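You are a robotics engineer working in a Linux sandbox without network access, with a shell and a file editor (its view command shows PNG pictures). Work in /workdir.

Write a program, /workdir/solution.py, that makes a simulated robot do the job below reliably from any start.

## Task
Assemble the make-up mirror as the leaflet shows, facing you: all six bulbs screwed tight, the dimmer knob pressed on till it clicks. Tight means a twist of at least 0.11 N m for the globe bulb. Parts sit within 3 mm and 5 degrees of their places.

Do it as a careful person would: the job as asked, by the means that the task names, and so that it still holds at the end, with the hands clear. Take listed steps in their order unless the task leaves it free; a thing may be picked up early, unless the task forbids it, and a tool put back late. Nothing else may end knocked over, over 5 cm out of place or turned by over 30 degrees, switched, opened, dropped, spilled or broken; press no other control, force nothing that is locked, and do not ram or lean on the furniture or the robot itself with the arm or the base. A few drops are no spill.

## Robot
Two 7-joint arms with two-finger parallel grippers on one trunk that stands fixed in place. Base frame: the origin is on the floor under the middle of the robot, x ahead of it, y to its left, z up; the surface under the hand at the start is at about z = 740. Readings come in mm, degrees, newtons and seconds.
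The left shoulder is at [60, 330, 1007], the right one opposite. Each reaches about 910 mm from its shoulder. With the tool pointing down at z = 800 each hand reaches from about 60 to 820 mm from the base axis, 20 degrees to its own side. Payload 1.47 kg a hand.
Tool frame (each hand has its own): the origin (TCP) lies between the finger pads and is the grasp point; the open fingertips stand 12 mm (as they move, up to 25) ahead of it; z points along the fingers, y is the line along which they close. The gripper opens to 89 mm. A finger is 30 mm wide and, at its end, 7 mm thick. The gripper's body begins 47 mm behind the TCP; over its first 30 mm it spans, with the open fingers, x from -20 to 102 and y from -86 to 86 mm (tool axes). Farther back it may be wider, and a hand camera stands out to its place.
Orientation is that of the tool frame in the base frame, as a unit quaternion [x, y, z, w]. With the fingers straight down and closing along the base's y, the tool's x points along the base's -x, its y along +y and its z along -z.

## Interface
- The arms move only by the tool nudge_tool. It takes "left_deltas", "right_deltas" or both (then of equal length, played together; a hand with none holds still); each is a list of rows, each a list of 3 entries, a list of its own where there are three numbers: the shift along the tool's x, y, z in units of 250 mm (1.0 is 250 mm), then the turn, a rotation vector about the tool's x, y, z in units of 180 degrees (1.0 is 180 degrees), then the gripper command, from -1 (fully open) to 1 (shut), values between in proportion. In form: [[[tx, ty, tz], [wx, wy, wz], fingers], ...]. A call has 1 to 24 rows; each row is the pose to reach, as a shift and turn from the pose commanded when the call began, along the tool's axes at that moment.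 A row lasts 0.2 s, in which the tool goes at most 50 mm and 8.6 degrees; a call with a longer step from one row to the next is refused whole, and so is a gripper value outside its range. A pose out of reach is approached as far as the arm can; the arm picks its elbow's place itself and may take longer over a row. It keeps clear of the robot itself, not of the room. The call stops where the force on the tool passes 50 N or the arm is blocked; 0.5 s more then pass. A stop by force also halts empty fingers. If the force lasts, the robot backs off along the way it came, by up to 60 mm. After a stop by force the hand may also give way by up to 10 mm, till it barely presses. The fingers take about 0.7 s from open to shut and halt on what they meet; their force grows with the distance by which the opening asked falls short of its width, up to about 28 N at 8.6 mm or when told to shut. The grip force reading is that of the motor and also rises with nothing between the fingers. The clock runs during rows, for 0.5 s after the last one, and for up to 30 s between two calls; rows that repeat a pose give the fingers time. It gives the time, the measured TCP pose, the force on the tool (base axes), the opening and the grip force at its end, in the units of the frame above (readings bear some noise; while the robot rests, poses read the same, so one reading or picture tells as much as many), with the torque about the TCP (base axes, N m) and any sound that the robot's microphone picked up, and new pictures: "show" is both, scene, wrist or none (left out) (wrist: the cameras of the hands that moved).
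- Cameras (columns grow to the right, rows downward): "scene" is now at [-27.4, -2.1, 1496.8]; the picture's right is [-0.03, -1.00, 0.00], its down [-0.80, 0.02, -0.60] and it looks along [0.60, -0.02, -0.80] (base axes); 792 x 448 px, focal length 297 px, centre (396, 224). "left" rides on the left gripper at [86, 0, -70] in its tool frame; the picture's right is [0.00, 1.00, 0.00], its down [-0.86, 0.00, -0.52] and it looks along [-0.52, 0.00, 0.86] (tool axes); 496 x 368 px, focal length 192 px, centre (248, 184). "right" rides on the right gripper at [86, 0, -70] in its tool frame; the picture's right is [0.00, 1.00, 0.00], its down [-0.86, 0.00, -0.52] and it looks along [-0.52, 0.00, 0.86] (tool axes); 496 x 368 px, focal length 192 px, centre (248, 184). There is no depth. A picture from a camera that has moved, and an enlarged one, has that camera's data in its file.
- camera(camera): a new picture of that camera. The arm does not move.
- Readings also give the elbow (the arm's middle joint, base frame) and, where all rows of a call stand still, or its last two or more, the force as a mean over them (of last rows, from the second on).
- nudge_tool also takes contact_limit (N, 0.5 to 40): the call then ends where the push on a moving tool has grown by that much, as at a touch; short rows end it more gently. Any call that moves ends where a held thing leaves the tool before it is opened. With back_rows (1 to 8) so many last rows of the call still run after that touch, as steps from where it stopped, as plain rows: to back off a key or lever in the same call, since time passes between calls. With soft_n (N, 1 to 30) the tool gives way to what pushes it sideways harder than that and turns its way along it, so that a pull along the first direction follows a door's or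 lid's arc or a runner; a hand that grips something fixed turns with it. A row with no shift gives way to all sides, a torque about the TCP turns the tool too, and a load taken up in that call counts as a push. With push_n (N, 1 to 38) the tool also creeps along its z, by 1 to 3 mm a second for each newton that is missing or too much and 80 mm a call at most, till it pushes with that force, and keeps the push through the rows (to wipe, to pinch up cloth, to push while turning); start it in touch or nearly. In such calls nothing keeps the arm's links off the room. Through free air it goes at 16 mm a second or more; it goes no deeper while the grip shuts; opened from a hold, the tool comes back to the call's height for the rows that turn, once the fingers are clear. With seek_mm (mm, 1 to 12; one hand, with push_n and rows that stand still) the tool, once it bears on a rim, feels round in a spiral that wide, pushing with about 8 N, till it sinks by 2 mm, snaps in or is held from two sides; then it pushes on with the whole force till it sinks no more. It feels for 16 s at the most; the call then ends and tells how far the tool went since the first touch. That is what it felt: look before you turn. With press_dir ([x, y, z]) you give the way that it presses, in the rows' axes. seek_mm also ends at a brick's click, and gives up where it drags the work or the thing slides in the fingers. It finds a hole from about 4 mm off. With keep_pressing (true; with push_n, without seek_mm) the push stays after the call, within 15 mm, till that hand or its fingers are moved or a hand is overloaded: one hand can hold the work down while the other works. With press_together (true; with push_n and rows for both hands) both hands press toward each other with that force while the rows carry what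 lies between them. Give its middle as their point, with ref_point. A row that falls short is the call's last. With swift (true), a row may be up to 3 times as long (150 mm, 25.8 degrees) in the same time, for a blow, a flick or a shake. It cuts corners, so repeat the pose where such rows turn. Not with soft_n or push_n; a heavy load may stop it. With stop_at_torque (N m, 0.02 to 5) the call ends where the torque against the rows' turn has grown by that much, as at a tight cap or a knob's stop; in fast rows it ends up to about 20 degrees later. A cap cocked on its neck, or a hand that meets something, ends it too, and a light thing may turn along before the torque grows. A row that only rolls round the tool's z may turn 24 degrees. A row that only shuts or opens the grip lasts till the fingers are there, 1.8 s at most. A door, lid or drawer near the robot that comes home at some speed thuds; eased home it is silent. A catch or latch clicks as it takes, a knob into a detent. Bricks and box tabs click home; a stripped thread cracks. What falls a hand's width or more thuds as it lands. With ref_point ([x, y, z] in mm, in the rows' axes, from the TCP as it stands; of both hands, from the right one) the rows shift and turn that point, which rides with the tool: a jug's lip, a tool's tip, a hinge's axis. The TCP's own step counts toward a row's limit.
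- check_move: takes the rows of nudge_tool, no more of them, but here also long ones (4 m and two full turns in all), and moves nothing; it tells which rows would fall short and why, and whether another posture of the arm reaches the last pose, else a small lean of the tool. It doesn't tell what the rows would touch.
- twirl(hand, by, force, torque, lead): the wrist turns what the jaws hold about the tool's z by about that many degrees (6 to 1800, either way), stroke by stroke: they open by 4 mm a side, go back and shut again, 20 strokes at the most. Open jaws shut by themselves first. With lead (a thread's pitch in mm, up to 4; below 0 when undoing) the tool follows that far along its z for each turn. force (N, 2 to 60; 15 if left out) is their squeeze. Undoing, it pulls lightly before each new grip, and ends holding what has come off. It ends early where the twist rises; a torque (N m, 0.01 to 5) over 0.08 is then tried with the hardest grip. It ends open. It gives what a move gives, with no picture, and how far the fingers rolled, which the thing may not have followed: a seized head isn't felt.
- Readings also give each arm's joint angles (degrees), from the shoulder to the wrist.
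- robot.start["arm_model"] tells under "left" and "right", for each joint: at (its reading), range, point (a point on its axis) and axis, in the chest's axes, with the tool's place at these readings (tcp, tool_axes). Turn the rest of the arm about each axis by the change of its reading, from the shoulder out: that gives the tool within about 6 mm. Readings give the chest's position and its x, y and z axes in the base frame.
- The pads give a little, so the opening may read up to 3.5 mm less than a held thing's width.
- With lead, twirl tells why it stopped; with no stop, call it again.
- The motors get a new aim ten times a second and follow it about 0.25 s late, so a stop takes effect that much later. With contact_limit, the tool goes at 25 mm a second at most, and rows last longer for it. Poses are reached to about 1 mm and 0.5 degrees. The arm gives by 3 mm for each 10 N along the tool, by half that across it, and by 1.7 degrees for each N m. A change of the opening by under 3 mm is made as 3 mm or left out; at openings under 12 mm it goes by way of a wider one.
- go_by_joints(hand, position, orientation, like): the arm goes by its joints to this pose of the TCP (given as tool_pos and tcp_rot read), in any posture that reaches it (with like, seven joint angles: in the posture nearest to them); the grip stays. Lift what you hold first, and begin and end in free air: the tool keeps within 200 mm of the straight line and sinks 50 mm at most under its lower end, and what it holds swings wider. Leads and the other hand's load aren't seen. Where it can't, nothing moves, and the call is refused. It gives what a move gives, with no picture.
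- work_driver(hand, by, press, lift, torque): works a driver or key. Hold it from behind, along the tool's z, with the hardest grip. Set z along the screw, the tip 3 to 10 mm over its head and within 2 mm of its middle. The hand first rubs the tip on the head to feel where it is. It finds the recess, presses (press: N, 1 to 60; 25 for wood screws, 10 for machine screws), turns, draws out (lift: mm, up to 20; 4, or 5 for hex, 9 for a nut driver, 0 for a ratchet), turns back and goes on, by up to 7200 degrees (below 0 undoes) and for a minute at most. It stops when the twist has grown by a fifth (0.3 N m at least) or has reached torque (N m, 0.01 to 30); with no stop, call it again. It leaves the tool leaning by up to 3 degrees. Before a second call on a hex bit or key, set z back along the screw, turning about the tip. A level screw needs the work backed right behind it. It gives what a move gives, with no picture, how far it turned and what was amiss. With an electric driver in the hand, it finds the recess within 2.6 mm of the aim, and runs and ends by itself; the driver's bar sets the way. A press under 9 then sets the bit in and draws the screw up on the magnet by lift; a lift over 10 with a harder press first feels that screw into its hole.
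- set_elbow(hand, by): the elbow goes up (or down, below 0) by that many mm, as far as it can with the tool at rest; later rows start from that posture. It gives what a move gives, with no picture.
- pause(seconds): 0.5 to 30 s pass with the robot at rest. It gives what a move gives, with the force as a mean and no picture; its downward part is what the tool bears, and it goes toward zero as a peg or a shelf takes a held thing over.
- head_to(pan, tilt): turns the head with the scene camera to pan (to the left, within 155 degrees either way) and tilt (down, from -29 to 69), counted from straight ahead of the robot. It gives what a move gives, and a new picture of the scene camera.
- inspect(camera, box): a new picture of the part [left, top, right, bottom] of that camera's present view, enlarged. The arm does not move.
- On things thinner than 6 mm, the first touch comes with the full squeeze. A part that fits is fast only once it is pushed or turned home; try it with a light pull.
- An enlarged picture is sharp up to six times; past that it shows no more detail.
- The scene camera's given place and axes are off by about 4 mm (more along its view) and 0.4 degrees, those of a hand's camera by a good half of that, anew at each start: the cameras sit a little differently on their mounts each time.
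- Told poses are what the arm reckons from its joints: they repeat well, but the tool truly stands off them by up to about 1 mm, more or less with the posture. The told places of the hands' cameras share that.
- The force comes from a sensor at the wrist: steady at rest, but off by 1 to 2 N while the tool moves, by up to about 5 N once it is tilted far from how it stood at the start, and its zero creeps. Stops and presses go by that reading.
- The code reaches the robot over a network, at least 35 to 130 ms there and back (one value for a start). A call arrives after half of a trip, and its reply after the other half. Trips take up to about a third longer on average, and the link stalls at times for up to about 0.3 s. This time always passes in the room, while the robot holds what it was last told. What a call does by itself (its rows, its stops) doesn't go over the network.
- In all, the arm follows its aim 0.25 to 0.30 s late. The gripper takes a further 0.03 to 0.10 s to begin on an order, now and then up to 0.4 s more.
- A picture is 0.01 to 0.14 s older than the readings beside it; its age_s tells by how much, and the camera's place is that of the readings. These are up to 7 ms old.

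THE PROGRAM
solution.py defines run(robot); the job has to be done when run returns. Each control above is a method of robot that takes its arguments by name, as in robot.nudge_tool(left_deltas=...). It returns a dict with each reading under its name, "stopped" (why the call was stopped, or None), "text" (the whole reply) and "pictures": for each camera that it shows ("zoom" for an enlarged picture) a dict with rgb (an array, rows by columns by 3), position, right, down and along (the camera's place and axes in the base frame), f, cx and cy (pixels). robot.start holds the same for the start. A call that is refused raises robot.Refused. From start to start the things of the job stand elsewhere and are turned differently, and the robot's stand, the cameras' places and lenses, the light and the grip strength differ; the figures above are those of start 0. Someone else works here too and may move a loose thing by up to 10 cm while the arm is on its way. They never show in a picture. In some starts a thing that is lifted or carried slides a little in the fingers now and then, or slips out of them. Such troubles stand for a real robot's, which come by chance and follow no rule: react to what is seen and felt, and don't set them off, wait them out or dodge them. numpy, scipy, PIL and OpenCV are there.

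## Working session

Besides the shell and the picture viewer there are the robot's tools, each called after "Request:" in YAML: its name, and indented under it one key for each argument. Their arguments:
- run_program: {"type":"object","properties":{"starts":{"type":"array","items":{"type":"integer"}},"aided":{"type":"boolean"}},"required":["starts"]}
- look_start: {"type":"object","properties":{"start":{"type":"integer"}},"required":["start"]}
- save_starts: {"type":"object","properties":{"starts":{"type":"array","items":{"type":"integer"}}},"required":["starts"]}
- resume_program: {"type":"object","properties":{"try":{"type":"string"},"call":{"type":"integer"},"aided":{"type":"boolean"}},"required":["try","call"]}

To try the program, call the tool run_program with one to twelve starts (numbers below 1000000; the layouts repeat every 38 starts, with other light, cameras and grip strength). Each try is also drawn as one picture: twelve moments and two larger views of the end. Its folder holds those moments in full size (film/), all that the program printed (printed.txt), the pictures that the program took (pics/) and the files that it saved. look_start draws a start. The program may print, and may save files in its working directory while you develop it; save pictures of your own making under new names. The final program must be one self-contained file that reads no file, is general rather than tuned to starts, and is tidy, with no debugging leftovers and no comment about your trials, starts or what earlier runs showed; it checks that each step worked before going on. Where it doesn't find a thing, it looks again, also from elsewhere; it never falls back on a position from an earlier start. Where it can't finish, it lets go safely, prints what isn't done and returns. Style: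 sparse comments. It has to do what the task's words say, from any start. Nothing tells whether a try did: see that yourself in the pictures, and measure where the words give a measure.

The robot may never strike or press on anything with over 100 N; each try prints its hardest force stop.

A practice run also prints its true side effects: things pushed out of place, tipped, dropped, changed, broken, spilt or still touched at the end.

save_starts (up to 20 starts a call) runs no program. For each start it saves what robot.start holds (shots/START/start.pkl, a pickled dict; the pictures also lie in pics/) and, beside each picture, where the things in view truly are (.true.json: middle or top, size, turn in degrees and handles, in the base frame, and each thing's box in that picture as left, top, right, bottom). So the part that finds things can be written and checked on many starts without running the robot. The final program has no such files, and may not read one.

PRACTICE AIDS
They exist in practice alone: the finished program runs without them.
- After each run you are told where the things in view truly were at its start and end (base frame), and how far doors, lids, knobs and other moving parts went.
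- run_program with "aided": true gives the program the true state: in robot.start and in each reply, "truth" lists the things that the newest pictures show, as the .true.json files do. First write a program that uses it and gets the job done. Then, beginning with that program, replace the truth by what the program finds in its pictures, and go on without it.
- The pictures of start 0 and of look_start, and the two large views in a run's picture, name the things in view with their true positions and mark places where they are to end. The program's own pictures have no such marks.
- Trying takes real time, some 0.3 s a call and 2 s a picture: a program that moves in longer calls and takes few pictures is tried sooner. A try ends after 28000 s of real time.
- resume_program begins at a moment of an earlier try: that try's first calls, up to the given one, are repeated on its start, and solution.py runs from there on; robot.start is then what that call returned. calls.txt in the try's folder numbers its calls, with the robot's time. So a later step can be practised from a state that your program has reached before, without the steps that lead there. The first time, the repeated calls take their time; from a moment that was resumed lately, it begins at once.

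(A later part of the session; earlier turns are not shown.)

```bash
cd /workdir && cat src/e_find.py src/f_bench.py
```

```text
# ---------------------------------------------------------------- finding things

def best(found):
    return max(found, key=lambda f: f[0], default=(0, None))


def spun(point, yaws, anchor=(0, 0, 0)):
    return [shift(point) @ turn(Z, yaw) @ shift(np.negative(anchor)) for yaw in yaws]


def within(T, half, points):
    return (np.abs(apply(inv(T), points)[..., :2]) < half).all(-1)


def level(point, z):
    return np.array([point[0], point[1], z])


def settle(picture, outline, T, yaw=2):
    """Refines the pose of something that stands level at a known height."""
    return fit([picture], outline, T, (5, 5, .3, .05, .05, yaw), 4)


def find_table(picture):
    """The middle of the table's front edge."""
    return best(match(picture, table_outline, [shift(x, y, TABLE)], 30, 6)
                for x in range(120, 481, 60) for y in range(-240, 241, 60))[1][:3, 3]


def find_cloth(picture, centre, reach):
    """Boxes round large pink heaps."""
    points, layers, seen = picture.from_above(level(centre, TABLE + 20), reach, 8)
    pink = layers @ np.float32(PINK)
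    count, labels = cv2.connectedComponents(((pink > np.median(pink[seen]) + .45) & seen).astype('u1'))
    heaps = [points[labels == i] for i in range(1, count) if (labels == i).sum() > 130]
    return [(shift((h.min(0) + h.max(0)) / 2), (*np.ptp(h, axis=0)[:2] / 2, 50), 0) for h in heaps]


def find_frame(picture, centre, reach):
    spots = blobs(picture, GOLD, 9, level(centre, FRAME_REST + 19), reach + 120, 20)
    layout, guesses = SOCKETS * [1, 1, 0], []
    for a in spots:
        for b in spots[np.abs(norm(spots - a) - 90) < 8]:
            yaw = np.degrees(np.arctan2(*(a - b)[1::-1])) - 90
            for socket in layout[:4]:
                T = spun(level(a, FRAME_REST), [yaw], socket)[0]
                misses = norm(apply(T, layout)[:, None, :2] - spots[:, :2]).min(1)
                guesses.append((np.exp(-(misses / 10) ** 2).sum(), T))
    score, T = best(match(picture, frame_outline, [T @ turn(Z, a) for a in (-2, 0, 2)], 8)
                    for _, T in sorted(guesses, key=lambda g: -g[0])[:6])
    if T is None:
        return score, T
    T = settle(picture, frame_outline, T)[1]
    return score, best((match(picture, tongue_outline, [F], 2)[0], F) for F in (T, T @ turn(Z, 180)))[1]


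def find_foot(picture, centre, reach, free):
    spots = [p for p in blobs(picture, GOLD, 20, level(centre, TABLE + 42), reach + 30, 12) if free(p)][:4]
    score, T = best(match(picture, foot_outline, spun(p, range(0, 360, 10), SLOT - 12 * Z), 16, 4) for p in spots)
    if T is None:
        return score, T
    score, T = match(picture, foot_outline, [T @ turn(Z, a) for a in range(-8, 9, 2)], 8)
    return score, settle(picture, foot_outline, T)[1]


def find_boards(picture, centre, reach, free):
    found = []
    for p in [p for p in blobs(picture, DARK, 60, level(centre, BOARD_TOP), reach, 12) if free(p)][:5]:
        score, T = match(picture, board_outline, spun(p, range(-90, 90, 6)), 60, 6)
        score, T = match(picture, board_outline, [T @ turn(Z, a) for a in range(-4, 5, 2)], 8)
        if score > .4:
            found.append((score, settle(picture, board_outline, T)[1]))
    return distinct(found, 140)[:2]


def holders_on(picture, board):
    """The three holders' mouths, whichever way round the board lies."""
    def score(places):
        return sum(match(picture, holder_outline, [shift(p)], 2, 1)[0] for p in places)
    return max((apply(board, HOLDERS * [a, b, 1]) for a in (1, -1) for b in (1, -1)), key=score)


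def find_leaflet(picture, centre, reach):
    score, T = best(match(picture, leaflet_outline, spun(level(centre, TABLE) + (x, y, 0), range(-24, 25, 4)), 48, 8)
                    for x in range(0, reach, 100) for y in range(-reach, reach + 1, 100))
    return match(picture, leaflet_outline, [T @ turn(Z, a) for a in range(-4, 5)], 16)


def find_round(picture, outline, kind, radius, top, centre, reach, free):
    spots = [p for p in blobs(picture, kind, radius, level(centre, top - 3), reach, 16) if free(p)][:6]
    cell = min(2, 3 / picture.scale(centre))
    return best(match(picture, outline, [shift(level(p, top))], .7 * radius, cell) for p in spots)


def find_globes(picture, centre, reach, free):
    spots = [p for p in blobs(picture, PALE, GLOBE, level(centre, TABLE + 27), reach, 60) if free(p)]
    eye = picture.pose[:3, 3]
    found = [match(picture, globe_outline, [shift(p + unit(eye - p) * d) for d in (0, -8, 10, 22)], 14) for p in spots]
    return distinct([f for f in found if f[0] > .4], 30)


def distinct(found, apart):
    kept = []
    for score, T in sorted(found, key=lambda f: -f[0]):
        if all(norm(T[:3, 3] - K[:3, 3]) > apart for _, K in kept):
            kept.append((score, T))
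    return kept


def bulb_at(centre, axis):
    return pointing(centre, axis, np.cross(axis, (.1, .2, 1)))


def fit_globe(picture, centre):
    """Refines a globe's place: (share of its outline that fits, centre)."""
    view = pointing(centre, centre - picture.pose[:3, 3], X + .3 * Y)
    share, T = fit([picture], globe_outline, view, (4, 4, 15, 0, 0, 0), 3.5)
    return share, T[:3, 3]


def bulb_axis(views, guess=None):
    """The way from globe to base that suits these (picture, globe centre) best: (score, axis)."""
    def score(axis):
        return sum(evidence(picture, bulb_outline, bulb_at(centre, axis)) for picture, centre in views)

    def around(axis, step, n):
        T = bulb_at(np.zeros(3), axis)
        return [(T @ twist((0, 0, 0, a * step, b * step, 0)))[:3, 2] for a in range(-n, n + 1) for b in range(-n, n + 1)]

    axes = around(guess, 8, 2) if guess is not None else [
        heading(a) * np.sin(t) - Z * np.cos(t) for t in np.radians([0, 18, 36, 54, 70, 85, 100, 115, 130, 150])
        for a in np.linspace(0, 360, int(1 + 40 * np.sin(t)), endpoint=False)]
    leads = sorted(axes, key=score)[-3:]
    return best((score(a), a) for lead in leads for a in around(lead, 3, 2))


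def fit_bulb(picture, T, doubt=6):
    return fit([picture], bulb_outline, T, (2, 2, 2, doubt, doubt, 0), 2.5)


def pointer_yaw(picture, T):
    """The knob's pose, turned so that its y runs along the dark pointer."""
    yaws = np.arange(0, 360., 1)
    rays = np.array([apply(T @ turn(Z, yaw), np.outer(np.linspace(4.5, 10, 8), Y)) for yaw in yaws])
    light = picture.at(picture.project(rays))[..., 0].mean(1)
    dark = np.maximum(0, (np.median(light) + light.min()) / 2 - light)
    first = yaws[light.argmin()]
    off = wrap(yaws - first)
    return T @ turn(Z, first + np.average(off, weights=dark * (np.abs(off) < 20) + 1e-9))


def fit_foot(picture, T):
    return settle(picture, foot_outline, T)


def fit_dish(picture, T):
    return fit([picture], dish_outline, T, (3, 3, 1.5, 3, 3, 0), 4)


def fit_knob(picture, T):
    share, T = fit([picture], knob_outline, T, (3, 3, 1, 1.5, 1.5, 0), 3.5)
    return share, pointer_yaw(picture, T)


# ---------------------------------------------------------------- the bench

ROUND = {'knob': (knob_outline, np.add(GOLD, (.4, 0, 0)), 13, 18), 'dish': (dish_outline, PINK, 28, 26)}


def leaning(point, tilt, toward, roll):
    """A pose at a point whose z points down, leaning toward a heading."""
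    return shift(point) @ turn(Z, toward) @ turn(Y, 180 - tilt) @ turn(Z, roll)


class Bench:
    """The robot at its table: what stands where, and the ways to look, take and put."""

    def __init__(self, robot):
        self.robot, self.state, self.room = robot, robot.start, Room()
        self.left, self.right = self.arms = Arm(self, 'left'), Arm(self, 'right')
        self.left.other, self.right.other = self.right, self.left
        self.scene = self.table = None
        self.places, self.fitted, self.seen, self.count = {}, set(), set(), 0

    def call(self, name, **arguments):
        self.state = {**self.state, **getattr(self.robot, name)(**arguments)}
        return self.state

    def note(self, name, T):
        self.places[name] = T
        self.room.things[name] = [(T @ S, half, r) for S, half, r in SHAPES[name.split()[0]]]

    def add(self, kind, T):
        self.count += 1
        self.note(f'{kind} {self.count}', T)
        return f'{kind} {self.count}'

    def forget(self, *names):
        for name in names:
            self.places.pop(name, None)
            self.room.things.pop(name, None)

    def loose(self, kind):
        return [name for name in self.places if name.startswith(kind) and name not in self.fitted]

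    def spot(self, name):
        return self.places[name][:3, 3]

    def arms_by(self, point):
        return self.arms if point[1] > self.table[1] else self.arms[::-1]

    def free(self, point, *names):
        """Whether a point lies over the table and not over the large things."""
        areas = {'frame': (shift(0, 0, 0), (96, 118)), 'foot': (shift(0, 0, 0), (98, 55)), 'leaflet': (shift(300, 0, 0), (305, 240))}
        return (abs(point[1] - self.table[1]) < TABLE_HALF - 15 and point[0] > self.table[0] - 40 and
                not any(within(self.places[n] @ S, half, point) for n, (S, half) in areas.items()
                        if n in self.places and n not in names and self.places[n][2, 2] > .9))

    def floor(self, point):
        on_board = any(within(self.places[name], (110, 75), point) for name in self.loose('board'))
        return BOARD_TOP if on_board else TABLE

    # -- the scene camera

    def find_walls(self):
        self.call('head_to', pan=0, tilt=52)
        self.scene = Camera(self, 'scene', lambda: np.eye(4))
        self.table = find_table(Picture(self.scene.lens, self.scene))
        x, y = self.table[:2]
        self.room.things['walls'] = [(shift(0, y - TABLE_HALF - 485, 1000), (2000, 500, 2000), 0),
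                                     (shift(x + TABLE_DEPTH + 470, 0, 1000), (500, 2000, 2000), 0),
                                     (shift(x + 660, y + TABLE_HALF + 485, 1000), (500, 500, 2000), 0)]

    def survey(self):
        """Draws both arms back and notes everything that isn't fitted yet."""
        for arm in self.arms:
            arm.park()
        centre, reach = self.table + (330, 0, 0), 700
        picture = self.scene.overview([self.table + (x, y, 0) for x in (-30, 680) for y in (-570, 570)])
        if 'leaflet' not in self.places:
            self.room.things['cloth'] = find_cloth(picture, centre, reach)
            score, T = find_leaflet(picture, centre, 400)
            if score > .6:
                self.note('leaflet', T)
        if 'frame' not in self.fitted:
            score, T = find_frame(picture, centre, reach)
            if score > .5:
                self.note('frame', T)
                self.note('rest', self.places.get('rest', T))
            else:
                self.forget('frame')
        if 'frame' not in self.fitted:
            score, T = find_foot(picture, centre, reach, lambda p: self.free(p, 'foot'))
            self.note('foot', T) if score > .5 else self.forget('foot')
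        rest = self.places.get('rest', shift(0, 0, 0)) @ shift(0, -35, 0)
        boards = find_boards(picture, centre, reach, lambda p: self.free(p) and not within(rest, (105, 165), p))
        self.forget(*self.loose('board'), *self.loose('holder'), *self.loose('bulb'))
        for _, T in boards:
            self.add('board', T)
            for mouth in holders_on(picture, T):
                self.add('holder', shift(mouth))
        for name in ROUND:
            if name not in self.fitted and not self.note_round(name, picture, centre, reach):
                self.forget(name)
        self.note_globes(picture, centre, reach)

    def note_round(self, name, picture, centre, reach):
        outline, kind, radius, height = ROUND[name]
        score, T = find_round(picture, outline, kind, radius, BOARD_TOP + height, centre, reach, self.free)
        if score < .6:
            return False
        T = shift(picture.on_plane(picture.project(T[:3, 3]), (self.floor(T[:3, 3]) + height) * Z))
        self.note(name, settle(picture, outline, T, 0)[1])
        return True

    def note_globes(self, picture, centre, reach):
        for score, T in find_globes(picture, centre, reach, self.free):
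            point = T[:3, 3]
            if any(norm(picture.project(self.spot(n)) - picture.project(point)) < 15 * picture.scale(point)
                   for n in self.fitted if n.startswith('bulb')):
                continue
            if score < .75 and fit_globe(self.scene.look(point, 30), point)[0] < .5:
                continue
            standing = picture.on_plane(picture.project(point), (BOARD_TOP + BULB_TIP) * Z)
            if all(norm((standing - self.spot(h))[:2]) > 7 for h in self.loose('holder')):
                standing = picture.on_plane(picture.project(point), (self.floor(point) + GLOBE) * Z)
            self.add('bulb', bulb_at(standing, -Z))

    # -- the hand cameras

    def calibrate(self, arm):
        """Finds how a hand's camera sits, from three views of the frame with the wrist rolled."""
        F = self.places['frame']
        middle = apply(F, 25 * Z)
        toward = yaw_of(pointing(middle, Z, middle - arm.chain.points[1]))
        views = [(tilt / 10, [leaning(middle, tilt, toward, roll + sense * d) @ shift(0, 0, -215) for d in (0, 100, 200)])
                 for tilt in (0, 15, 30) for roll in range(0, 360, 60) for sense in (1, -1)]
        views = [(cost + arm.strain(poses[0]), poses) for cost, poses in views]
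        pictures = []
        first, second, _ = views[arm.reach(views)][1]
        for _ in range(3):
            if pictures:
                arm.roll(rotvec(inv(first) @ second)[2])
            pictures.append(arm.camera.look(apply(F, SOCKETS), 35))
        score, F = find_frame(pictures[0], middle, 110)
        arm.camera.mount = np.zeros(6)
        share = 0
        if score > .4:
            share, F = fit(pictures, frame_outline, F, (8, 8, .3, .1, .1, 2), 8, mount=(2.5, 2.5, 5, .25, .25, .25))
        if share < .65:
            arm.camera.mount = np.zeros(6)
            raise Trouble(f'the {arm.side} camera does not see the frame well')
        self.note('frame', F)

    def hover(self, arm, point, distance=250, away=None):
        """Brings the hand's camera over a point."""
        toward = yaw_of(pointing(point, Z, point - arm.chain.points[1])) if away is None else away
        views = [(tilt / 12, leaning(point, tilt, toward, roll) @ shift(0, 0, -distance) @ inv(arm.camera.offset))
                 for tilt in ((0, 15, 30) if away is None else (20, 30)) for roll in range(0, 360, 30)]
        arm.reach([(cost + arm.strain(T), [T]) for cost, T in views])

    def look_round(self, arm, point, away=None, reach=125):
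        """Looks down on a point and notes anew the loose things near it."""
        self.hover(arm, point, away=away)
        picture = arm.camera.look(point, reach + 25)
        for name in self.loose('board'):
            if norm(self.spot(name) - point) < reach + 110:
                self.check_board(name, picture)
        for name in ROUND:
            if name in self.loose(name) and norm(self.spot(name) - point) < reach:
                self.note_round(name, picture, self.spot(name), 110)
        known = {name: self.places[name] for name in self.loose('bulb')}
        self.forget(*[name for name, T in known.items() if norm((T[:3, 3] - point)[:2]) < reach - 30])
        for score, T in find_globes(picture, point, reach, self.free):
            share, centre = fit_globe(picture, T[:3, 3])
            if share < .5 or not -6 < centre[2] - TABLE - GLOBE < 60:
                continue
            close = arm.camera.look(centre, 48)
            centre = fit_globe(close, centre)[1]
            T = bulb_at(centre, -Z)
            if not self.holder_under(centre):
                T = fit_bulb(close, bulb_at(centre, bulb_axis([(close, centre)])[1]))[1]
            same = [name for name, K in known.items() if norm(K[:3, 3] - centre) < 30]
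            name = same[0] if same else self.add('bulb', T)
            self.note(name, T)
            if angle(close.eye(T), Z) < 135 or self.holder_under(centre):
                self.seen.add(name)
        return picture

    def check_board(self, name, picture):
        """Follows a board, with its holders, to where a picture shows it."""
        board = self.places[name]
        holders = [h for h in self.loose('holder') if within(board, (110, 75), self.spot(h))]
        mouths = [apply(inv(board), self.spot(h)) for h in holders]

        def outline(eye):
            return np.vstack([board_outline(eye)] + [holder_outline(eye) + np.r_[m, np.zeros(9)] for m in mouths])

        score, T = match(picture, outline, [board @ turn(Z, a) for a in range(-3, 4)], 10)
        if score > .25:
            T = settle(picture, outline, T)[1]
            self.note(name, T)
            for holder, mouth in zip(holders, mouths):
                self.note(holder, shift(apply(T, mouth)))

    def holder_under(self, centre):
        near = [h for h in self.loose('holder') if norm(self.spot(h) + (BULB_TIP - 13) * Z - centre) < 9]
        return near[0] if near else None

    # -- taking and putting

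    def roomy(self, poses, width, back=(0, 12, 25, 45, 70), skip=()):
        """The least gap that the hand keeps on its way along its z to each of these poses."""
        lanes = np.asarray(poses)[:, None] @ np.array([shift(0, 0, -b) for b in back])
        return self.room.hand_clearance(lanes, hand_balls(width), skip).min(1)

    def take(self, arm, name, grasps, size, refit, view=48):
        """Grips a thing by the best of (cost, grasp in its own frame, poses it is to pass); gives that one's index."""
        width, T = size + 11, self.places[name]
        poses = T @ np.array([grasp[1] for grasp in grasps])
        gaps = self.roomy(poses, width)
        costs = arm.strain(poses) + np.where(gaps > .5, np.maximum(0, 4 - gaps), np.inf)
        index = arm.reach([(c + cost, [P @ shift(0, 0, -70), P] + [S @ G for S in then or [shift(0, 0, 55) @ T]])
                           for c, P, (cost, G, then) in zip(costs, poses, grasps)], width=width)
        share, found = refit(arm.camera.look(T[:3, 3], view), T)
        if share < .45 or norm(found[:3, 3] - T[:3, 3]) > 10:
            raise Trouble(f'the {name.split()[0]} is not where it was')
        self.note(name, found)
        P = shift(found[:3, 3] - T[:3, 3]) @ turn(Z, rotvec(found @ inv(T))[2], T[:3, 3]) @ poses[index]
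        arm.move(P @ shift(0, 0, -32))
        if arm.move(P, step=5, settle=1, contact_limit=5):
            raise Trouble(f'the fingers met something by the {name.split()[0]}')
        if abs(arm.grip(0) - size + 1.5) > 4:
            arm.grip(width)
            raise Trouble(f'the fingers missed the {name.split()[0]}')
        arm.held, arm.grasp = name, inv(found) @ arm.pose
        self.forget(name)
        return index

    def lift(self, arm):
        arm.move(shift(0, 0, 15) @ arm.pose, shift(0, 0, 55) @ arm.pose, step=20, settle=1)

    def check_hold(self, arm, size, refit):
        """Looks how the held thing sits in the fingers."""
        picture = arm.camera.look(arm.load[:3, 3], size / 2 + 28)
        share, T = refit(picture, arm.load)
        if abs(arm.opening - size + 1.5) > 5:
            raise Slipped(f'the {arm.held.split()[0]} left the fingers')
        if share > .35:
            arm.grasp = inv(T) @ arm.pose
        return picture

    def release(self, arm, width, back=65):
        name, T = arm.held, arm.load
        arm.grip(width)
        arm.held = None
        self.note(name, T)
        arm.move(arm.pose @ shift(0, 0, -back), step=25)
```

```bash
cd /workdir && cat src/g_job.py src/h_foot.py src/i_frame.py dev/dbg.py
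```

```text
# ---------------------------------------------------------------- the job

GLOBE_DEPTH = 14


class Job(Bench):

    def prepare(self):
        self.find_walls()
        self.survey()
        for arm in self.arms:
            if 'frame' not in self.places:
                raise Trouble('the frame is not in view')
            self.calibrate(arm)
            arm.park()
        F = self.places['frame']
        picture = self.scene.look(apply(F, SOCKETS), 35)
        fit([picture], frame_outline, F, (.3, .3, .3, .05, .05, .1), 12, mount=(4, 4, 8, .4, .4, .4))
        self.forget('leaflet', 'rest')
        self.survey()

    # -- bulbs into the holders

    def lying(self):
        return [name for name in self.loose('bulb') if not self.holder_under(self.spot(name))]

    def stand_bulbs(self):
        """Stands the bulbs that can be had in the holders, where the hand can take them end on."""
        waiting, arm = set(), None
        for _ in range(20):
            names = [name for name in self.lying() if name not in waiting]
            if not names:
                return
            name = min(names, key=lambda n: (self.arms_by(self.spot(n))[0] is not arm, n not in self.seen, self.spot(n)[0]))
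            arm = self.arms_by(self.spot(name))[0]
            arm.other.park()
            point = self.spot(name)
            for away in (None, 90 * arm.sign, 180):
                if name in self.places and name not in self.seen:
                    self.look_round(arm, point, away)
            if name in self.lying():
                waiting = set() if self.stand_bulb(arm, name) else waiting | {name}

    def bulb_places(self, arm, name):
        """(cost, pose) of a bulb stood in a free holder or laid on a free spot."""
        body = as_balls(SHAPES['bulb'])
        places = []
        for holder in self.loose('holder'):
            T = bulb_at(self.spot(holder) + (BULB_TIP - 13) * Z, -Z)
            if self.room.hand_clearance(T, body, (name, holder, *self.loose('board'))) > 2:
                places += [(8 * (self.arms_by(T[:3, 3])[0] is not arm), T @ turn(Z, roll)) for roll in range(0, 360, 30)]
        spots = [self.table + (x, arm.sign * y, 0) for x in range(90, 400, 30) for y in range(210, 500, 30)]
        gaps = self.room.clearance(np.array(spots)[:, None] + 10 * Z, 0, (name, 'table'))
        for i in np.argsort(-np.minimum(gaps, 90) + .05 * norm(np.array(spots) - (450, 330 * arm.sign, TABLE)))[:1]:
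            places += [(25, leaning(spots[i] + (GLOBE + .5) * Z, 69, toward, roll))
                       for toward in (-45, 0, 45) for roll in range(0, 360, 30) if gaps[i] > 55]
        return places

    def place_costs(self, arm, name, places, grasps):
        poses = np.array([T for _, T in places])[None] @ np.array(grasps)[:, None]
        cost = np.array([c for c, _ in places]) + arm.strain(poses)
        ok = np.isfinite(cost) & (poses[..., 2, 2] < -.2) & (np.abs(poses[..., 2, 1]) < .55)
        gaps = np.full(cost.shape, -1.)
        gaps[ok] = self.roomy(poses[ok], 51, (0, 30, 65), (name,)) if ok.any() else []
        return cost + np.where(gaps > 1.5, np.maximum(0, 5 - gaps), np.inf)

    def stand_bulb(self, arm, name):
        B = self.places[name]
        base = yaw_of(pointing(B[:3, 3], Z, B[:3, 2] + 1e-6 * X))
        poses = np.array([leaning(B[:3, 3], tilt, base + toward, roll - toward) @ shift(0, 0, -GLOBE_DEPTH)
                          for tilt in (0, 15, 30, 42, 54) for toward in ((0, 30, -30, 60, -60, 90, -90, 180) if tilt else (0,))
                          for roll in (0, 15, -15, 30, -30, 180, 165, 195, 150, 210)])
        grasps = inv(B) @ poses
        grasps = grasps[(np.abs(grasps[:, 2, 1]) < .52) & (self.roomy(poses, 51) > .5) & np.isfinite(arm.strain(poses))]
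        places = self.bulb_places(arm, name)
        if not len(grasps) or not places:
            return False
        axis = grasps[:, 2, :3]
        costs = self.place_costs(arm, name, places, grasps).min(1) + 8 * np.abs(axis[:, 1]) + 5 * (axis[:, 0] < 0) - 3 * axis[:, 2]
        if not np.isfinite(costs).any():
            return False
        self.take(arm, name, [(c, G, None) for c, G in zip(costs, grasps)], 2 * GLOBE, fit_bulb)
        self.lift(arm)
        self.check_hold(arm, 2 * GLOBE, fit_bulb)
        places = self.bulb_places(arm, name)
        costs = self.place_costs(arm, name, places, [arm.grasp])[0]
        ways = [(c, [shift(0, 0, up) @ T @ arm.grasp for up in (60, 0)]) for c, (_, T) in zip(costs, places)]
        T = places[arm.reach(ways)][1]
        holder = self.holder_under(T[:3, 3])
        for _ in range(3):
            arm.move(shift(0, 0, 25) @ T @ arm.grasp, step=25, settle=1)
            picture = self.check_hold(arm, 2 * GLOBE, fit_bulb)
            if holder:
                score, H = match(picture, holder_outline, [self.places[holder]], 8, 1)
                if score > .4:
                    self.note(holder, settle(picture, holder_outline, H, 0)[1])
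                T = pose(self.spot(holder) + (BULB_TIP - 13) * Z, T[:3, :3])
            arm.move(shift(0, 0, 17) @ T @ arm.grasp, settle=1)
            arm.move(shift(0, 0, .7) @ T @ arm.grasp, step=2, settle=1, contact_limit=3)
            if arm.load[2, 3] < T[2, 3] + 5:
                break
        else:
            raise Trouble('a bulb does not go into its holder')
        self.release(arm, 51)
        self.note(name, T)
        if not holder:
            self.seen.discard(name)
        return True

    # -- 1: the foot

    def foot_goal(self):
        """A clear place near the robot where the foot, with the frame in it, faces the robot."""
        rest = self.spot('rest')
        poses = np.array([flat(rest[0] + x, self.table[1] + y, TABLE, -90) for x in range(150, 330, 5) for y in range(-90, 91, 10)])
        frame = as_balls([(FRAME_SEAT @ S, half, r) for S, half, r in SHAPES['frame'][:1]])
        gaps = self.room.hand_clearance(poses, np.vstack([as_balls(SHAPES['foot']), frame]), ('foot', 'table'))
        x, y = poses[:, 0, 3], poses[:, 1, 3]
        cost = x / 8 + np.abs(y) / 60 + np.abs(y - self.table[1]) ** 2 / 2500 + np.maximum(0, 13 - gaps) * 2
        return poses[np.argmin(cost)]

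    def foot_path(self, A, B):
        """A cost and poses that carry the foot from A to B, as low as can be."""
        body, swing = as_balls(SHAPES['foot']), wrap(yaw_of(B) - yaw_of(A))
        middle = (A[:3, 3] + B[:3, 3]) / 2
        turning = sorted((middle + (x, y, 0) for x in range(-30, 91, 20) for y in range(-90, 91, 30)),
                         key=lambda p: norm(p - A[:3, 3]) + norm(p - B[:3, 3]))
        for height in (9, 24, 80):
            up = shift(0, 0, height)
            for point in [None] + turning:
                turns = [] if point is None else [flat(*point, yaw_of(A) + swing * s) for s in (0, .5, 1)]
                path = [up @ T for T in (A, *turns, B)]
                gaps = self.room.hand_clearance(path[:1] + between(path, 15, 6), body, ('foot', 'table'))
                ramp = np.arange(len(gaps)) * 1.5 - .5
                if (gaps > np.minimum(7, np.minimum(gaps[0] + ramp, gaps[-1] + ramp[::-1]))).all():
                    return height / 4 + len(gaps) / 10, path + [B]
        return np.inf, [B]

    def foot_moves(self, arm, A, goal):
        """(cost, grasp, path) for carrying the foot to its goal or a part of the way."""
        body, swing = as_balls(SHAPES['foot']), wrap(yaw_of(goal) - yaw_of(A))
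        ends = [(0, goal)]
        for share in (.7, .5, .3, 0):
            stops = np.array([shift(x, y, 0) @ goal @ turn(Z, (share - 1) * swing) for x in range(0, 91, 10) for y in range(-60, 61, 20)])
            stops = stops[self.room.hand_clearance(stops, body, ('foot', 'table')) > 10]
            ends += [(15 + abs(swing) * (1 - share) / 8, B) for B in stops[np.argsort(norm(stops[:, :3, 3] - goal[:3, 3]))[:1]]
                     if abs(swing) * share > 15 or norm(B[:3, 3] - A[:3, 3]) > 30]
        moves = []
        for base, B in ends:
            cost, path = self.foot_path(A, B)
            for tilt, toward, roll in [(t, d, r) for t in (0, 12, 24, 36, 46) for d in (0, 180)[:2 if t else 1] for r in (0, 180)]:
                G = leaning(SLOT - (15 - tilt / 9) * Z, tilt, toward, roll) @ shift(0, 0, -12)
                moves.append((base + cost + tilt / 15 + arm.strain(np.array(path) @ G).max(), G, path))
        return moves

    def look_at_foot(self, arm, local=(0, 0, 20)):
        point = apply(self.places['foot'], local)
        self.hover(arm, point, 230)
        picture = arm.camera.look(point, 140)
        score, T = match(picture, foot_outline, [self.places['foot'] @ turn(Z, a) for a in range(-6, 7, 2)], 12)
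        share, T = fit_foot(picture, T)
        if share < .5:
            raise Trouble('the foot is not where it was')
        self.note('foot', T)
        return T

    def turn_foot(self):
        goal = self.foot_goal()
        for _ in range(5):
            A = self.places['foot']
            if abs(wrap(yaw_of(A) + 90)) < 2 and norm(A[:3, 3] - goal[:3, 3]) < 12:
                return
            moves = {arm: self.foot_moves(arm, A, goal) for arm in self.arms}
            arm = min(self.arms, key=lambda a: min(m[0] + a.strain(A @ m[1]) for m in moves[a]))
            arm.other.park()
            path = moves[arm][self.take(arm, 'foot', moves[arm], 33.5, fit_foot, 105)][2]
            arm.move(shift(0, 0, path[0][2, 3] - TABLE) @ arm.pose, step=6, settle=1)
            arm.move(*[T @ arm.grasp for T in path[1:-1]], step=15, swing=6, settle=1)
            arm.move(shift(0, 0, 8) @ path[-1] @ arm.grasp, step=20)
            arm.move(path[-1] @ arm.grasp, step=2, settle=1)
            self.release(arm, 48)
            self.note('foot', path[-1])
            self.look_at_foot(arm)
        raise Trouble('the foot does not face the robot')

    # -- 2 and 3: the knob and the dish

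    def fetch_round(self, name, seat, size, refit, depths, rolls):
        """Brings the knob or the dish over its seat on the foot; gives the arm that holds it."""
        arm = self.arms_by(self.spot(name))[0]
        arm.other.park()
        self.look_round(arm, self.spot(name))
        share, T = refit(arm.camera.look(self.spot(name), size), self.places[name])
        if share < .45:
            raise Trouble(f'the {name} is not where it was')
        self.note(name, T)
        seats = np.array([self.places['foot'] @ seat @ turn(Z, roll) for roll in rolls])
        grasps = [(tilt / 6 - depth / 3, leaning(-depth * Z, tilt, toward, roll) @ shift(0, 0, -tip_depth(size) - tilt / 4))
                  for depth in depths for tilt in (0, 14, 28) for toward in range(0, 360, 20) for roll in ((0, 180) if tilt else (0,))]

        def costs(G):
            gaps = self.roomy(seats @ G, size + 11, skip=(name,))
            return arm.strain(seats @ G) + np.where(gaps > .5, np.maximum(0, 5 - gaps), np.inf)

        self.take(arm, name, [(c + costs(G).min(), G, None) for c, G in grasps], size, refit)
        self.lift(arm)
        self.check_hold(arm, size, refit)
        ways = [(c, [shift(0, 0, up) @ S @ arm.grasp for up in (75, 0)]) for c, S in zip(costs(arm.grasp), seats)]
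        seat = seat @ turn(Z, rolls[arm.reach(ways)])
        picture = arm.camera.look(apply(self.places['foot'] @ seat, -15 * Z), 75)
        share, T = fit_foot(picture, self.places['foot'])
        if share < .3:
            raise Trouble('the foot is not where it was')
        self.note('foot', T)
        arm.move(shift(0, 0, 28) @ T @ seat @ arm.grasp, step=20, settle=1)
        self.check_hold(arm, size, refit)
        return arm, T @ seat

    def fit_knob(self):
        arm, seat = self.fetch_round('knob', shift(SHAFT + 19 * Z), 26, fit_knob, (14.5, 12), (0,))
        arm.camera.look(seat[:3, 3], 35)
        arm.move(shift(0, 0, 17) @ seat @ arm.grasp, step=6, settle=1)
        arm.move(seat @ arm.grasp, step=1.5, settle=1, contact_limit=3)
        arm.camera.look(seat[:3, 3], 35)
        for push in (10, 20, 30):
            arm.rows([np.eye(4)] * 8, push_n=push, press_dir=(-arm.pose[2, :3]).tolist())
            self.check_hold(arm, 26, fit_knob)
            if 'click' in self.state['text']:
                break
        self.release(arm, 37)
        self.fitted.add('knob')

    def fit_dish(self):
        arm, seat = self.fetch_round('dish', shift(RING + 26 * Z), 56, fit_dish, (16, 12), range(0, 360, 20))
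        arm.move(shift(0, 0, 9) @ seat @ arm.grasp, step=10, settle=1)
        arm.move(shift(0, 0, .3) @ seat @ arm.grasp, step=1.5, settle=1, contact_limit=3)
        self.release(arm, 67)
        self.fitted.add('dish')
        versus(self, 'dish', seat)

    # -- 4: the frame

    def raise_frame(self, arm):
        """Takes the frame by its top edge, tips it up on its tongue, takes it deeper and lifts it."""
        F, pitch, width = self.places['frame'], 35, 48
        edge = np.array([0, 120, -9.])

        def grasp(depth, side, over=0, lean=0):
            return turn(X, lean, edge) @ pointing((0, 144 - depth, over), -Y, side * X)

        def tipped(degrees):
            T = turn(F[:3, 0], min(degrees, 17), apply(F, (0, -100, -9))) @ F
            return turn(F[:3, 0], max(degrees - 17, 0), apply(T, TONGUE_END - 9 * Z)) @ T

        ways = [[shift(0, 0, 70) @ G @ shift(0, 0, -50), G @ shift(0, 0, -30), G, shift(0, 0, 170) @ G @ shift(0, 0, 60)]
                for G in (F @ grasp(16, side, width / 2 - 13, pitch) for side in (-1, 1))]
        gaps = [self.room.hand_clearance(between(way[:3], 15, 8), hand_balls(width), ('frame',)).min() for way in ways]
        side = (-1, 1)[arm.reach([(max(0, 8 - gap) if gap > 0 else np.inf, way) for gap, way in zip(gaps, ways)], width=width)]
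        picture = arm.camera.look(apply(F, SOCKETS), 20)
        share, F = settle(picture, frame_outline, F)
        if share < .4:
            raise Trouble('the frame is not where it was')
        G = F @ grasp(16, side, width / 2 - 13, pitch)
        arm.move(G @ shift(0, 0, -30), settle=1)
        if arm.move(G, step=6, settle=1, contact_limit=6) or not 26 < arm.grip(0) < 40:
            arm.grip(width)
            raise Trouble('the fingers missed the frame')
        arm.move(*[tipped(a) @ grasp(18, side, 0, pitch - a) for a in (6, 12, 17, 23, 29, pitch)], step=15, settle=1)
        arm.grip(26)
        arm.move(arm.pose @ shift(0, 0, 36), step=10, settle=1)
        if not 14 < arm.grip(0) < 24:
            raise Trouble('the frame left the fingers')
        arm.held, arm.grasp = 'frame', grasp(54, side)
        self.forget('frame')
        arm.move(shift(0, 0, 90) @ arm.pose, step=15, settle=1)

    def see_frame(self, camera, T, doubt=(6, 6, 6, 3, 3, 3)):
        picture = camera.look(apply(T, [*SOCKETS, TONGUE_END]), 30)
        score, T = match(picture, frame_outline, [T @ turn(Z, a) for a in range(-6, 7, 2)], 16)
        share, T = fit([picture], frame_outline, T, doubt, 5)
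        return share, T

    def hand_over(self, giver):
        """The other hand takes the upright frame by its side."""
        taker = giver.other
        places = [pose((x, self.table[1] / 2 + y * giver.sign, z), np.array([-Y, Z, -X]).T)
                  for x, y, z in ((450, 20, 1020), (420, 50, 1020), (480, 0, 1040), (400, 80, 1040))]
        U = places[giver.reach([(i, [U @ giver.grasp]) for i, U in enumerate(places)], step=30)]
        giver.move(U @ giver.grasp, settle=1)
        share, U = self.see_frame(self.scene, giver.load, (3, 3, 1, 1, 1, 3))
        giver.grasp = inv(U) @ giver.pose
        versus(self, 'frame', U, f'{share:.2f}')
        self.note('frame', U)
        grasps = [pointing((62 * giver.sign, 45, 0), -giver.sign * X, side * Y) for side in (1, -1)]
        G = U @ grasps[taker.reach([(0, [U @ G @ shift(0, 0, -100), U @ G]) for G in grasps], width=45)]
        if taker.move(G, step=6, settle=1, contact_limit=6) or not 14 < taker.grip(0) < 24:
            raise Trouble('the other hand missed the frame')
        giver.grip(50)
        giver.held, taker.held, taker.grasp = None, 'frame', inv(U) @ G
        giver.move(giver.pose @ shift(0, 0, -85), step=25)
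        return taker

    def watch_slot(self, arm, seat):
        """Brings the free hand's camera to where it sees the slot and the lower sockets."""
        point = apply(seat, (0, -100, 0))
        views = [(abs(tilt - 55) / 10, leaning(point, tilt, toward * -arm.sign, roll) @ shift(0, 0, -250) @ inv(arm.camera.offset))
                 for tilt in (45, 55, 65) for toward in (25, 40, 55) for roll in range(0, 360, 30)]
        arm.reach([(cost + arm.strain(T), [T]) for cost, T in views])

    def fit_frame(self):
        F = self.places['frame']
        giver = self.left if F[1, 1] > 0 else self.right
        giver.other.park()
        self.raise_frame(giver)
        arm = self.hand_over(giver)
        save(self, 'handed')
        self.insert_frame(arm)

    def insert_frame(self, arm):
        watcher = arm.other
        watcher.park()
        self.forget('frame')
        seat = self.places['foot'] @ FRAME_SEAT
        sunk = SLOT[2] - apply(FRAME_SEAT, TONGUE_END)[2]
        arm.travel(shift(0, 0, sunk + 45) @ seat @ arm.grasp, seat @ arm.grasp, step=25)
        arm.move(shift(0, 0, sunk + 18) @ seat @ arm.grasp, step=15, settle=1)
        self.note('frame', arm.load)
        self.watch_slot(watcher, seat)
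        self.forget('frame')
        for _ in range(2):
            share, T = fit_foot(watcher.camera.look(self.spot('foot') + 30 * Z, 100), self.places['foot'])
            versus(self, 'foot', T, f'{share:.2f}')
            self.note('foot', T)
            seat = T @ FRAME_SEAT
            share, T = self.see_frame(watcher.camera, arm.load, (3, 3, 3, 1, 1, 3))
            versus(self, 'frame', T, f'{share:.2f} {apply(inv(self.places["foot"]) @ T, TONGUE_END)} {rotvec(inv(seat) @ T)}')
            arm.grasp = inv(T) @ arm.pose
            arm.move(shift(0, 0, sunk + 6) @ seat @ arm.grasp, step=8, swing=2, settle=2)
        watcher.camera.look(apply(self.places['foot'], SLOT), 35)
        save(self, 'above')
        arm.move(shift(0, 0, -20) @ seat @ arm.grasp, step=3, contact_limit=4)
        watcher.camera.look(apply(self.places['foot'], SLOT), 35)
        print('tongue', apply(inv(self.places['foot']) @ arm.load, TONGUE_END))


# ---- development only
import time as _time, pickle as _pickle, builtins as _b, os as _os, traceback as _tb
np.set_printoptions(precision=2, suppress=True, linewidth=200)
_LOG = None if _os.environ.get('FAKE') else open('log.txt', 'w')
def print(*a, **k):
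    _b.print(*a, **k, file=_LOG, flush=True)
def _f(v, d=1): return '[' + ' '.join(f'{x:.{d}f}' for x in v) + ']'
def _call(job, name, **k):
    r = getattr(job.robot, name)(**k); job.state = r = {**job.state, **r}; job.calls = getattr(job, 'calls', 0) + 1
    for t in r.get('truth') or []:
        if name in ('inspect', 'camera'): job.__dict__.setdefault('truths', []).append((job.calls, t))
    if name in ('inspect', 'camera'):
        if k['camera'] != 'scene' and name == 'inspect' and _os.environ.get('CAMLOG', ''):
            print('   cam', _f((inv(getattr(job, k['camera']).pose) @ camera_pose(r['pictures']['zoom']))[:3, 3], 2))
        return r
    h = k.get('hand') or ('left' if 'left_deltas' in k else 'right' if 'right_deltas' in k else getattr(job, '_h', 'left'))
    job._h = h
    extra = [l for l in r['text'].split('\n') if not l.startswith(('t:', 'left_', 'right_', 'chest', 'head pan', 'truth', 'left joints', 'right joints'))]
    o = ' '.join(f'{a}={b}' for a, b in k.items() if a not in ('left_deltas', 'right_deltas', 'hand', 'position', 'orientation', 'like', 'press_dir', 'ref_point'))
    n = len(k.get(h + '_deltas', []))
    print(f"#{job.calls} t={r['t']} {name[:4]}{n or ''} {h[0].upper()} {o} p={_f(r[h+'_tool_pos'])} F={_f(r[h+'_contact_force'])} T={_f(r[h+'_torque'],2)} op={r[h+'_opening']} q={_f(r[h+'_joint angles'],0)}", ' | '.join(extra)[:300])
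    return r
Bench.call = _call
def _wrap(cls, name, after=None):
    f = getattr(cls, name)
    def g(self, *a, **k):
        print(f'>> {name}', *[x.side if isinstance(x, Arm) else x for x in a if isinstance(x, (str, Arm))]); t = _time.process_time()
        try: r = f(self, *a, **k)
        except Trouble as e: print(f'!! {name}: {e}'); raise
        if after: after(self, r, *a)
        return r
    setattr(cls, name, g)
def tcentre(name, T):
    k = name.split()[0]
    return apply(T, {'bulb': (0, 0, 10.7), 'knob': (0, 0, -9), 'dish': (0, 0, -13), 'foot': (0, 0, 27), 'frame': (0, -31, 8), 'board': (0, 0, 2.5)}[k])
def versus(job, name, T, tag=''):
    """compares a pose with the newest truth"""
    key = {'bulb': 'globe', 'frame': 'mirror frame'}.get(name.split()[0], name.split()[0]); c = tcentre(name, T)
    L = [(n, t) for n, t in getattr(job, 'truths', [])[-150:] if key in t['name']]
    if not L: return
    near = [(n, t) for n, t in L if norm(np.array(t['centre']) - c) < 25] or L
    n, t = max(near, key=lambda x: (x[0], -norm(np.array(x[1]['centre']) - c)))
    tilt = angle(T[:3, 2], -Z if key == 'globe' else Z)
    print(f"   {tag} {name} at {_f(c)} err {_f(c - t['centre'])} yaw {yaw_of(T):.1f}/{t['yaw']} tilt {tilt:.1f}/{t['tilt']} (#{n})")
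def _places(job, r, *a):
    for n, T in job.places.items():
        if n.split()[0] in ('bulb', 'knob', 'dish', 'foot', 'frame') and n not in job.fitted and (not a or norm(T[:3, 3] - a[1]) < 150): versus(job, n, T)
_wrap(Bench, 'survey', _places); _wrap(Bench, 'look_round', _places)
_wrap(Bench, 'calibrate', lambda j, r, arm: (print('   mount', arm.camera.mount), versus(j, 'frame', j.places['frame'])))
_wrap(Bench, 'take', lambda j, r, arm, *a: print('   grasp', _f(inv(arm.grasp)[:3, 3]), 'axis', _f(arm.grasp[2, :3], 2), 'tool', _f(arm.pose[:3, 2], 2)))
_wrap(Job, 'look_at_foot', lambda j, r, *a: versus(j, 'foot', r))
_wrap(Bench, 'check_hold', lambda j, r, arm, *a: (print('   grasp', _f(inv(arm.grasp)[:3, 3]), 'axis', _f(arm.grasp[2, :3], 2)), versus(j, arm.held, arm.load)))
for _n in ('stand_bulb', 'turn_foot', 'fit_knob', 'fit_dish', 'fit_frame', 'fit_bulb', 'recover'):
    if hasattr(Job, _n): _wrap(Job, _n)
def save(job, tag):
    S = {k: v for k, v in job.__dict__.items() if k not in ('robot', 'left', 'right', 'arms', 'scene', 'room', 'truths', 'state')}
    D = dict(S=S, things=job.room.things, start=job.first, lens=job.scene.lens, smount=job.scene.mount, state={k: v for k, v in job.state.items() if k != 'pictures'},
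             arms=[dict(mount=a.camera.mount, **{k: v for k, v in a.__dict__.items() if k not in ('job', 'room', 'chain', 'camera', 'other')}) for a in job.arms])
    S.pop('first'); _pickle.dump(D, open(f'state_{tag}.pkl', 'wb')); print(f'== saved {tag} at call {job.calls}')
def begin(robot, path=None):
    if not path:
        job = Job(robot); job.first = robot.start; return job
    D = _pickle.load(open(path, 'rb')); now = robot.start
    class R:
        start, Refused = D['start'], robot.Refused
        def __getattr__(s, n): return getattr(robot, n)
    job = Job(R()); job.first = D['start']; job.state = {**D['state'], **now, 'pictures': {'scene': D['lens']}}
    job.scene = Camera(job, 'scene', lambda: np.eye(4)); job.scene.mount = D['smount']; job.__dict__.update(D['S']); job.room.things = D['things']
    for a, d in zip(job.arms, D['arms']): a.camera.mount = d.pop('mount'); a.__dict__.update(d)
    return job
def steps(job, *names):
    try:
        for n in names: getattr(job, n)(); save(job, n)
    except Exception:
        print(_tb.format_exc()[-700:]); _b.print('FAILED', _tb.format_exc()[-100:]); save(job, 'failed'); return True
```

```bash
cd /workdir && cut -c1-220 runs/013_start1/log.txt | tail -50; ls runs/013_start1/pics | tail -30
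```

```text
    bulb 25 at [491.6 -367.2 768.4] err [-0.4 -1.2 1.4] yaw -19.7/146.0 tilt 89.6/88 (#34)
    bulb 27 at [412.9 -366.5 760.8] err [-0.1 -0.5 -0.2] yaw -68.1/119.0 tilt 91.0/92 (#34)
>> stand_bulb right bulb 27
>> take right bulb 27
#35 t=54.1 go_b R  p=[350.5 -391.6 823.0] F=[-0.3 0.0 0.2] T=[0.00 -0.01 0.00] op=88.8 q=[39 -36 -103 165 -123 -9 35] 
#36 t=55.1 nudg2 R  p=[350.7 -391.6 823.0] F=[-0.2 -0.3 0.2] T=[0.03 -0.01 0.03] op=50.7 q=[40 -35 -103 165 -123 -9 35] 
#38 t=56.0 nudg1 R  p=[373.6 -380.0 794.2] F=[-0.1 -0.4 0.4] T=[0.03 0.01 0.04] op=50.7 q=[50 -51 -111 162 -132 6 40] 
#39 t=58.1 nudg8 R contact_limit=5 p=[393.6 -373.1 770.4] F=[-0.2 -0.2 0.1] T=[0.01 -0.01 0.02] op=50.7 q=[57 -60 -115 159 -135 14 41] 
#40 t=59.6 nudg1 R  p=[393.2 -372.9 770.0] F=[-0.3 -0.3 0.1] T=[0.03 -0.01 0.02] op=39.2 q=[58 -60 -115 159 -135 14 41] 
   grasp [0.6 -0.1 13.8] axis [0.80 0.00 0.60] tool [0.62 0.25 -0.75]
#41 t=61.0 nudg4 R  p=[392.9 -372.9 824.9] F=[-0.2 -0.4 -0.3] T=[0.04 -0.02 0.03] op=39.2 q=[50 -44 -101 162 -119 2 39] 
>> check_hold right
   grasp [1.9 -0.0 12.5] axis [0.78 -0.00 0.63]
    bulb 27 at [412.6 -366.0 817.7] err [-0.4 -0.0 1.7] yaw -68.2/118.0 tilt 92.6/92 (#42)
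#43 t=63.1 go_b R  p=[456.7 -218.7 891.1] F=[-0.4 -0.3 0.0] T=[0.02 -0.04 0.01] op=39.2 q=[77 -50 -86 157 -74 14 44] 
#44 t=65.6 go_b R  p=[574.4 -380.9 858.3] F=[-0.6 -0.3 -0.2] T=[0.03 -0.05 -0.03] op=39.2 q=[89 -48 -106 132 12 24 87] 
#45 t=66.8 nudg3 R  p=[572.4 -380.5 822.3] F=[-0.2 -0.2 -0.2] T=[0.02 -0.02 0.01] op=39.2 q=[92 -52 -111 132 11 20 84] 
>> check_hold right
   grasp [2.3 -0.7 12.8] axis [0.76 0.04 0.64]
    bulb 27 at [578.4 -374.3 802.2] err [0.4 -1.3 1.2] yaw 153.6/-106.0 tilt 2.7/1 (#46)
#47 t=67.8 nudg2 R  p=[572.6 -379.4 815.8] F=[-0.4 -0.4 -0.2] T=[0.03 -0.04 0.00] op=39.2 q=[93 -51 -111 133 10 17 83] 
#48 t=69.5 nudg10 R contact_limit=3 p=[572.8 -380.3 809.9] F=[-0.5 -0.5 0.0] T=[0.01 -0.01 0.01] op=39.2 q=[94 -52 -112 133 10 16 82] stopped in row 5 (right hand): the force on the tool changed by as much as was asked; 
#49 t=70.4 nudg2 R  p=[572.6 -378.5 823.1] F=[-0.5 -0.3 -0.1] T=[0.02 -0.04 -0.02] op=39.2 q=[93 -50 -110 134 11 17 83] 
>> check_hold right
   grasp [2.1 -1.0 12.7] axis [0.76 0.05 0.65]
    bulb 27 at [579.4 -373.4 803.1] err [0.4 -1.4 1.1] yaw 153.6/-106.0 tilt 0.3/3 (#50)
#51 t=71.5 nudg2 R  p=[571.9 -378.5 815.0] F=[-0.5 -0.2 0.1] T=[-0.01 -0.03 -0.02] op=39.2 q=[94 -51 -111 134 11 16 83] 
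#52 t=73.0 nudg10 R contact_limit=3 p=[572.8 -378.9 810.4] F=[-0.4 -0.5 0.0] T=[0.01 0.00 0.00] op=39.2 q=[94 -51 -112 133 11 15 82] stopped in row 5 (right hand): the force on the tool changed by as much as was asked; t
#53 t=74.0 nudg2 R  p=[571.7 -379.4 823.8] F=[-0.5 0.0 0.1] T=[-0.01 -0.03 -0.04] op=39.2 q=[92 -50 -110 133 11 17 82] 
>> check_hold right
   grasp [2.4 -0.9 12.9] axis [0.76 0.05 0.65]
    bulb 27 at [578.4 -373.9 803.5] err [0.4 -1.9 0.5] yaw 153.9/-106.0 tilt 0.8/3 (#54)
#55 t=75.1 nudg2 R  p=[571.9 -379.6 814.9] F=[-0.4 -0.2 -0.3] T=[0.03 -0.06 -0.01] op=39.2 q=[94 -50 -111 133 11 16 82] 
#56 t=76.5 nudg9 R contact_limit=3 p=[572.1 -378.7 810.4] F=[-0.5 -0.3 0.1] T=[-0.01 -0.01 0.00] op=39.2 q=[94 -51 -112 133 11 15 82] stopped in row 4 (right hand): the force on the tool changed by as much as was asked; 
!! stand_bulb: a bulb does not go into its holder
Traceback (most recent call last):
  File "solution.py", line 1665, in steps
    for n in names: getattr(job, n)(); save(job, n)
                    ~~~~~~~~~~~~~~~^^
  File "solution.py", line 1289, in stand_bulbs
    waiting = set() if self.stand_bulb(arm, name) else waiting | {name}
                       ~~~~~~~~~~~~~~~^^^^^^^^^^^
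  File "solution.py", line 1620, in g
    try: r = f(self, *a, **k)
             ~^^^^^^^^^^^^^^^
  File "solution.py", line 1350, in stand_bulb
    raise Trouble('a bulb does not go into its holder')
<run_path>.Trouble: a bulb does not go into its holder

== saved failed at call 56
030_zoom.json
030_zoom.png
031_zoom.json
031_zoom.png
032_zoom.json
032_zoom.png
033_zoom.json
033_zoom.png
034_zoom.json
034_zoom.png
035_zoom.json
035_zoom.png
038_zoom.json
038_zoom.png
039_zoom.json
039_zoom.png
040_zoom.json
040_zoom.png
044_zoom.json
044_zoom.png
050_zoom.json
050_zoom.png
055_zoom.json
055_zoom.png
059_zoom.json
059_zoom.png
064_zoom.json
064_zoom.png
067_scene.json
067_scene.png
```

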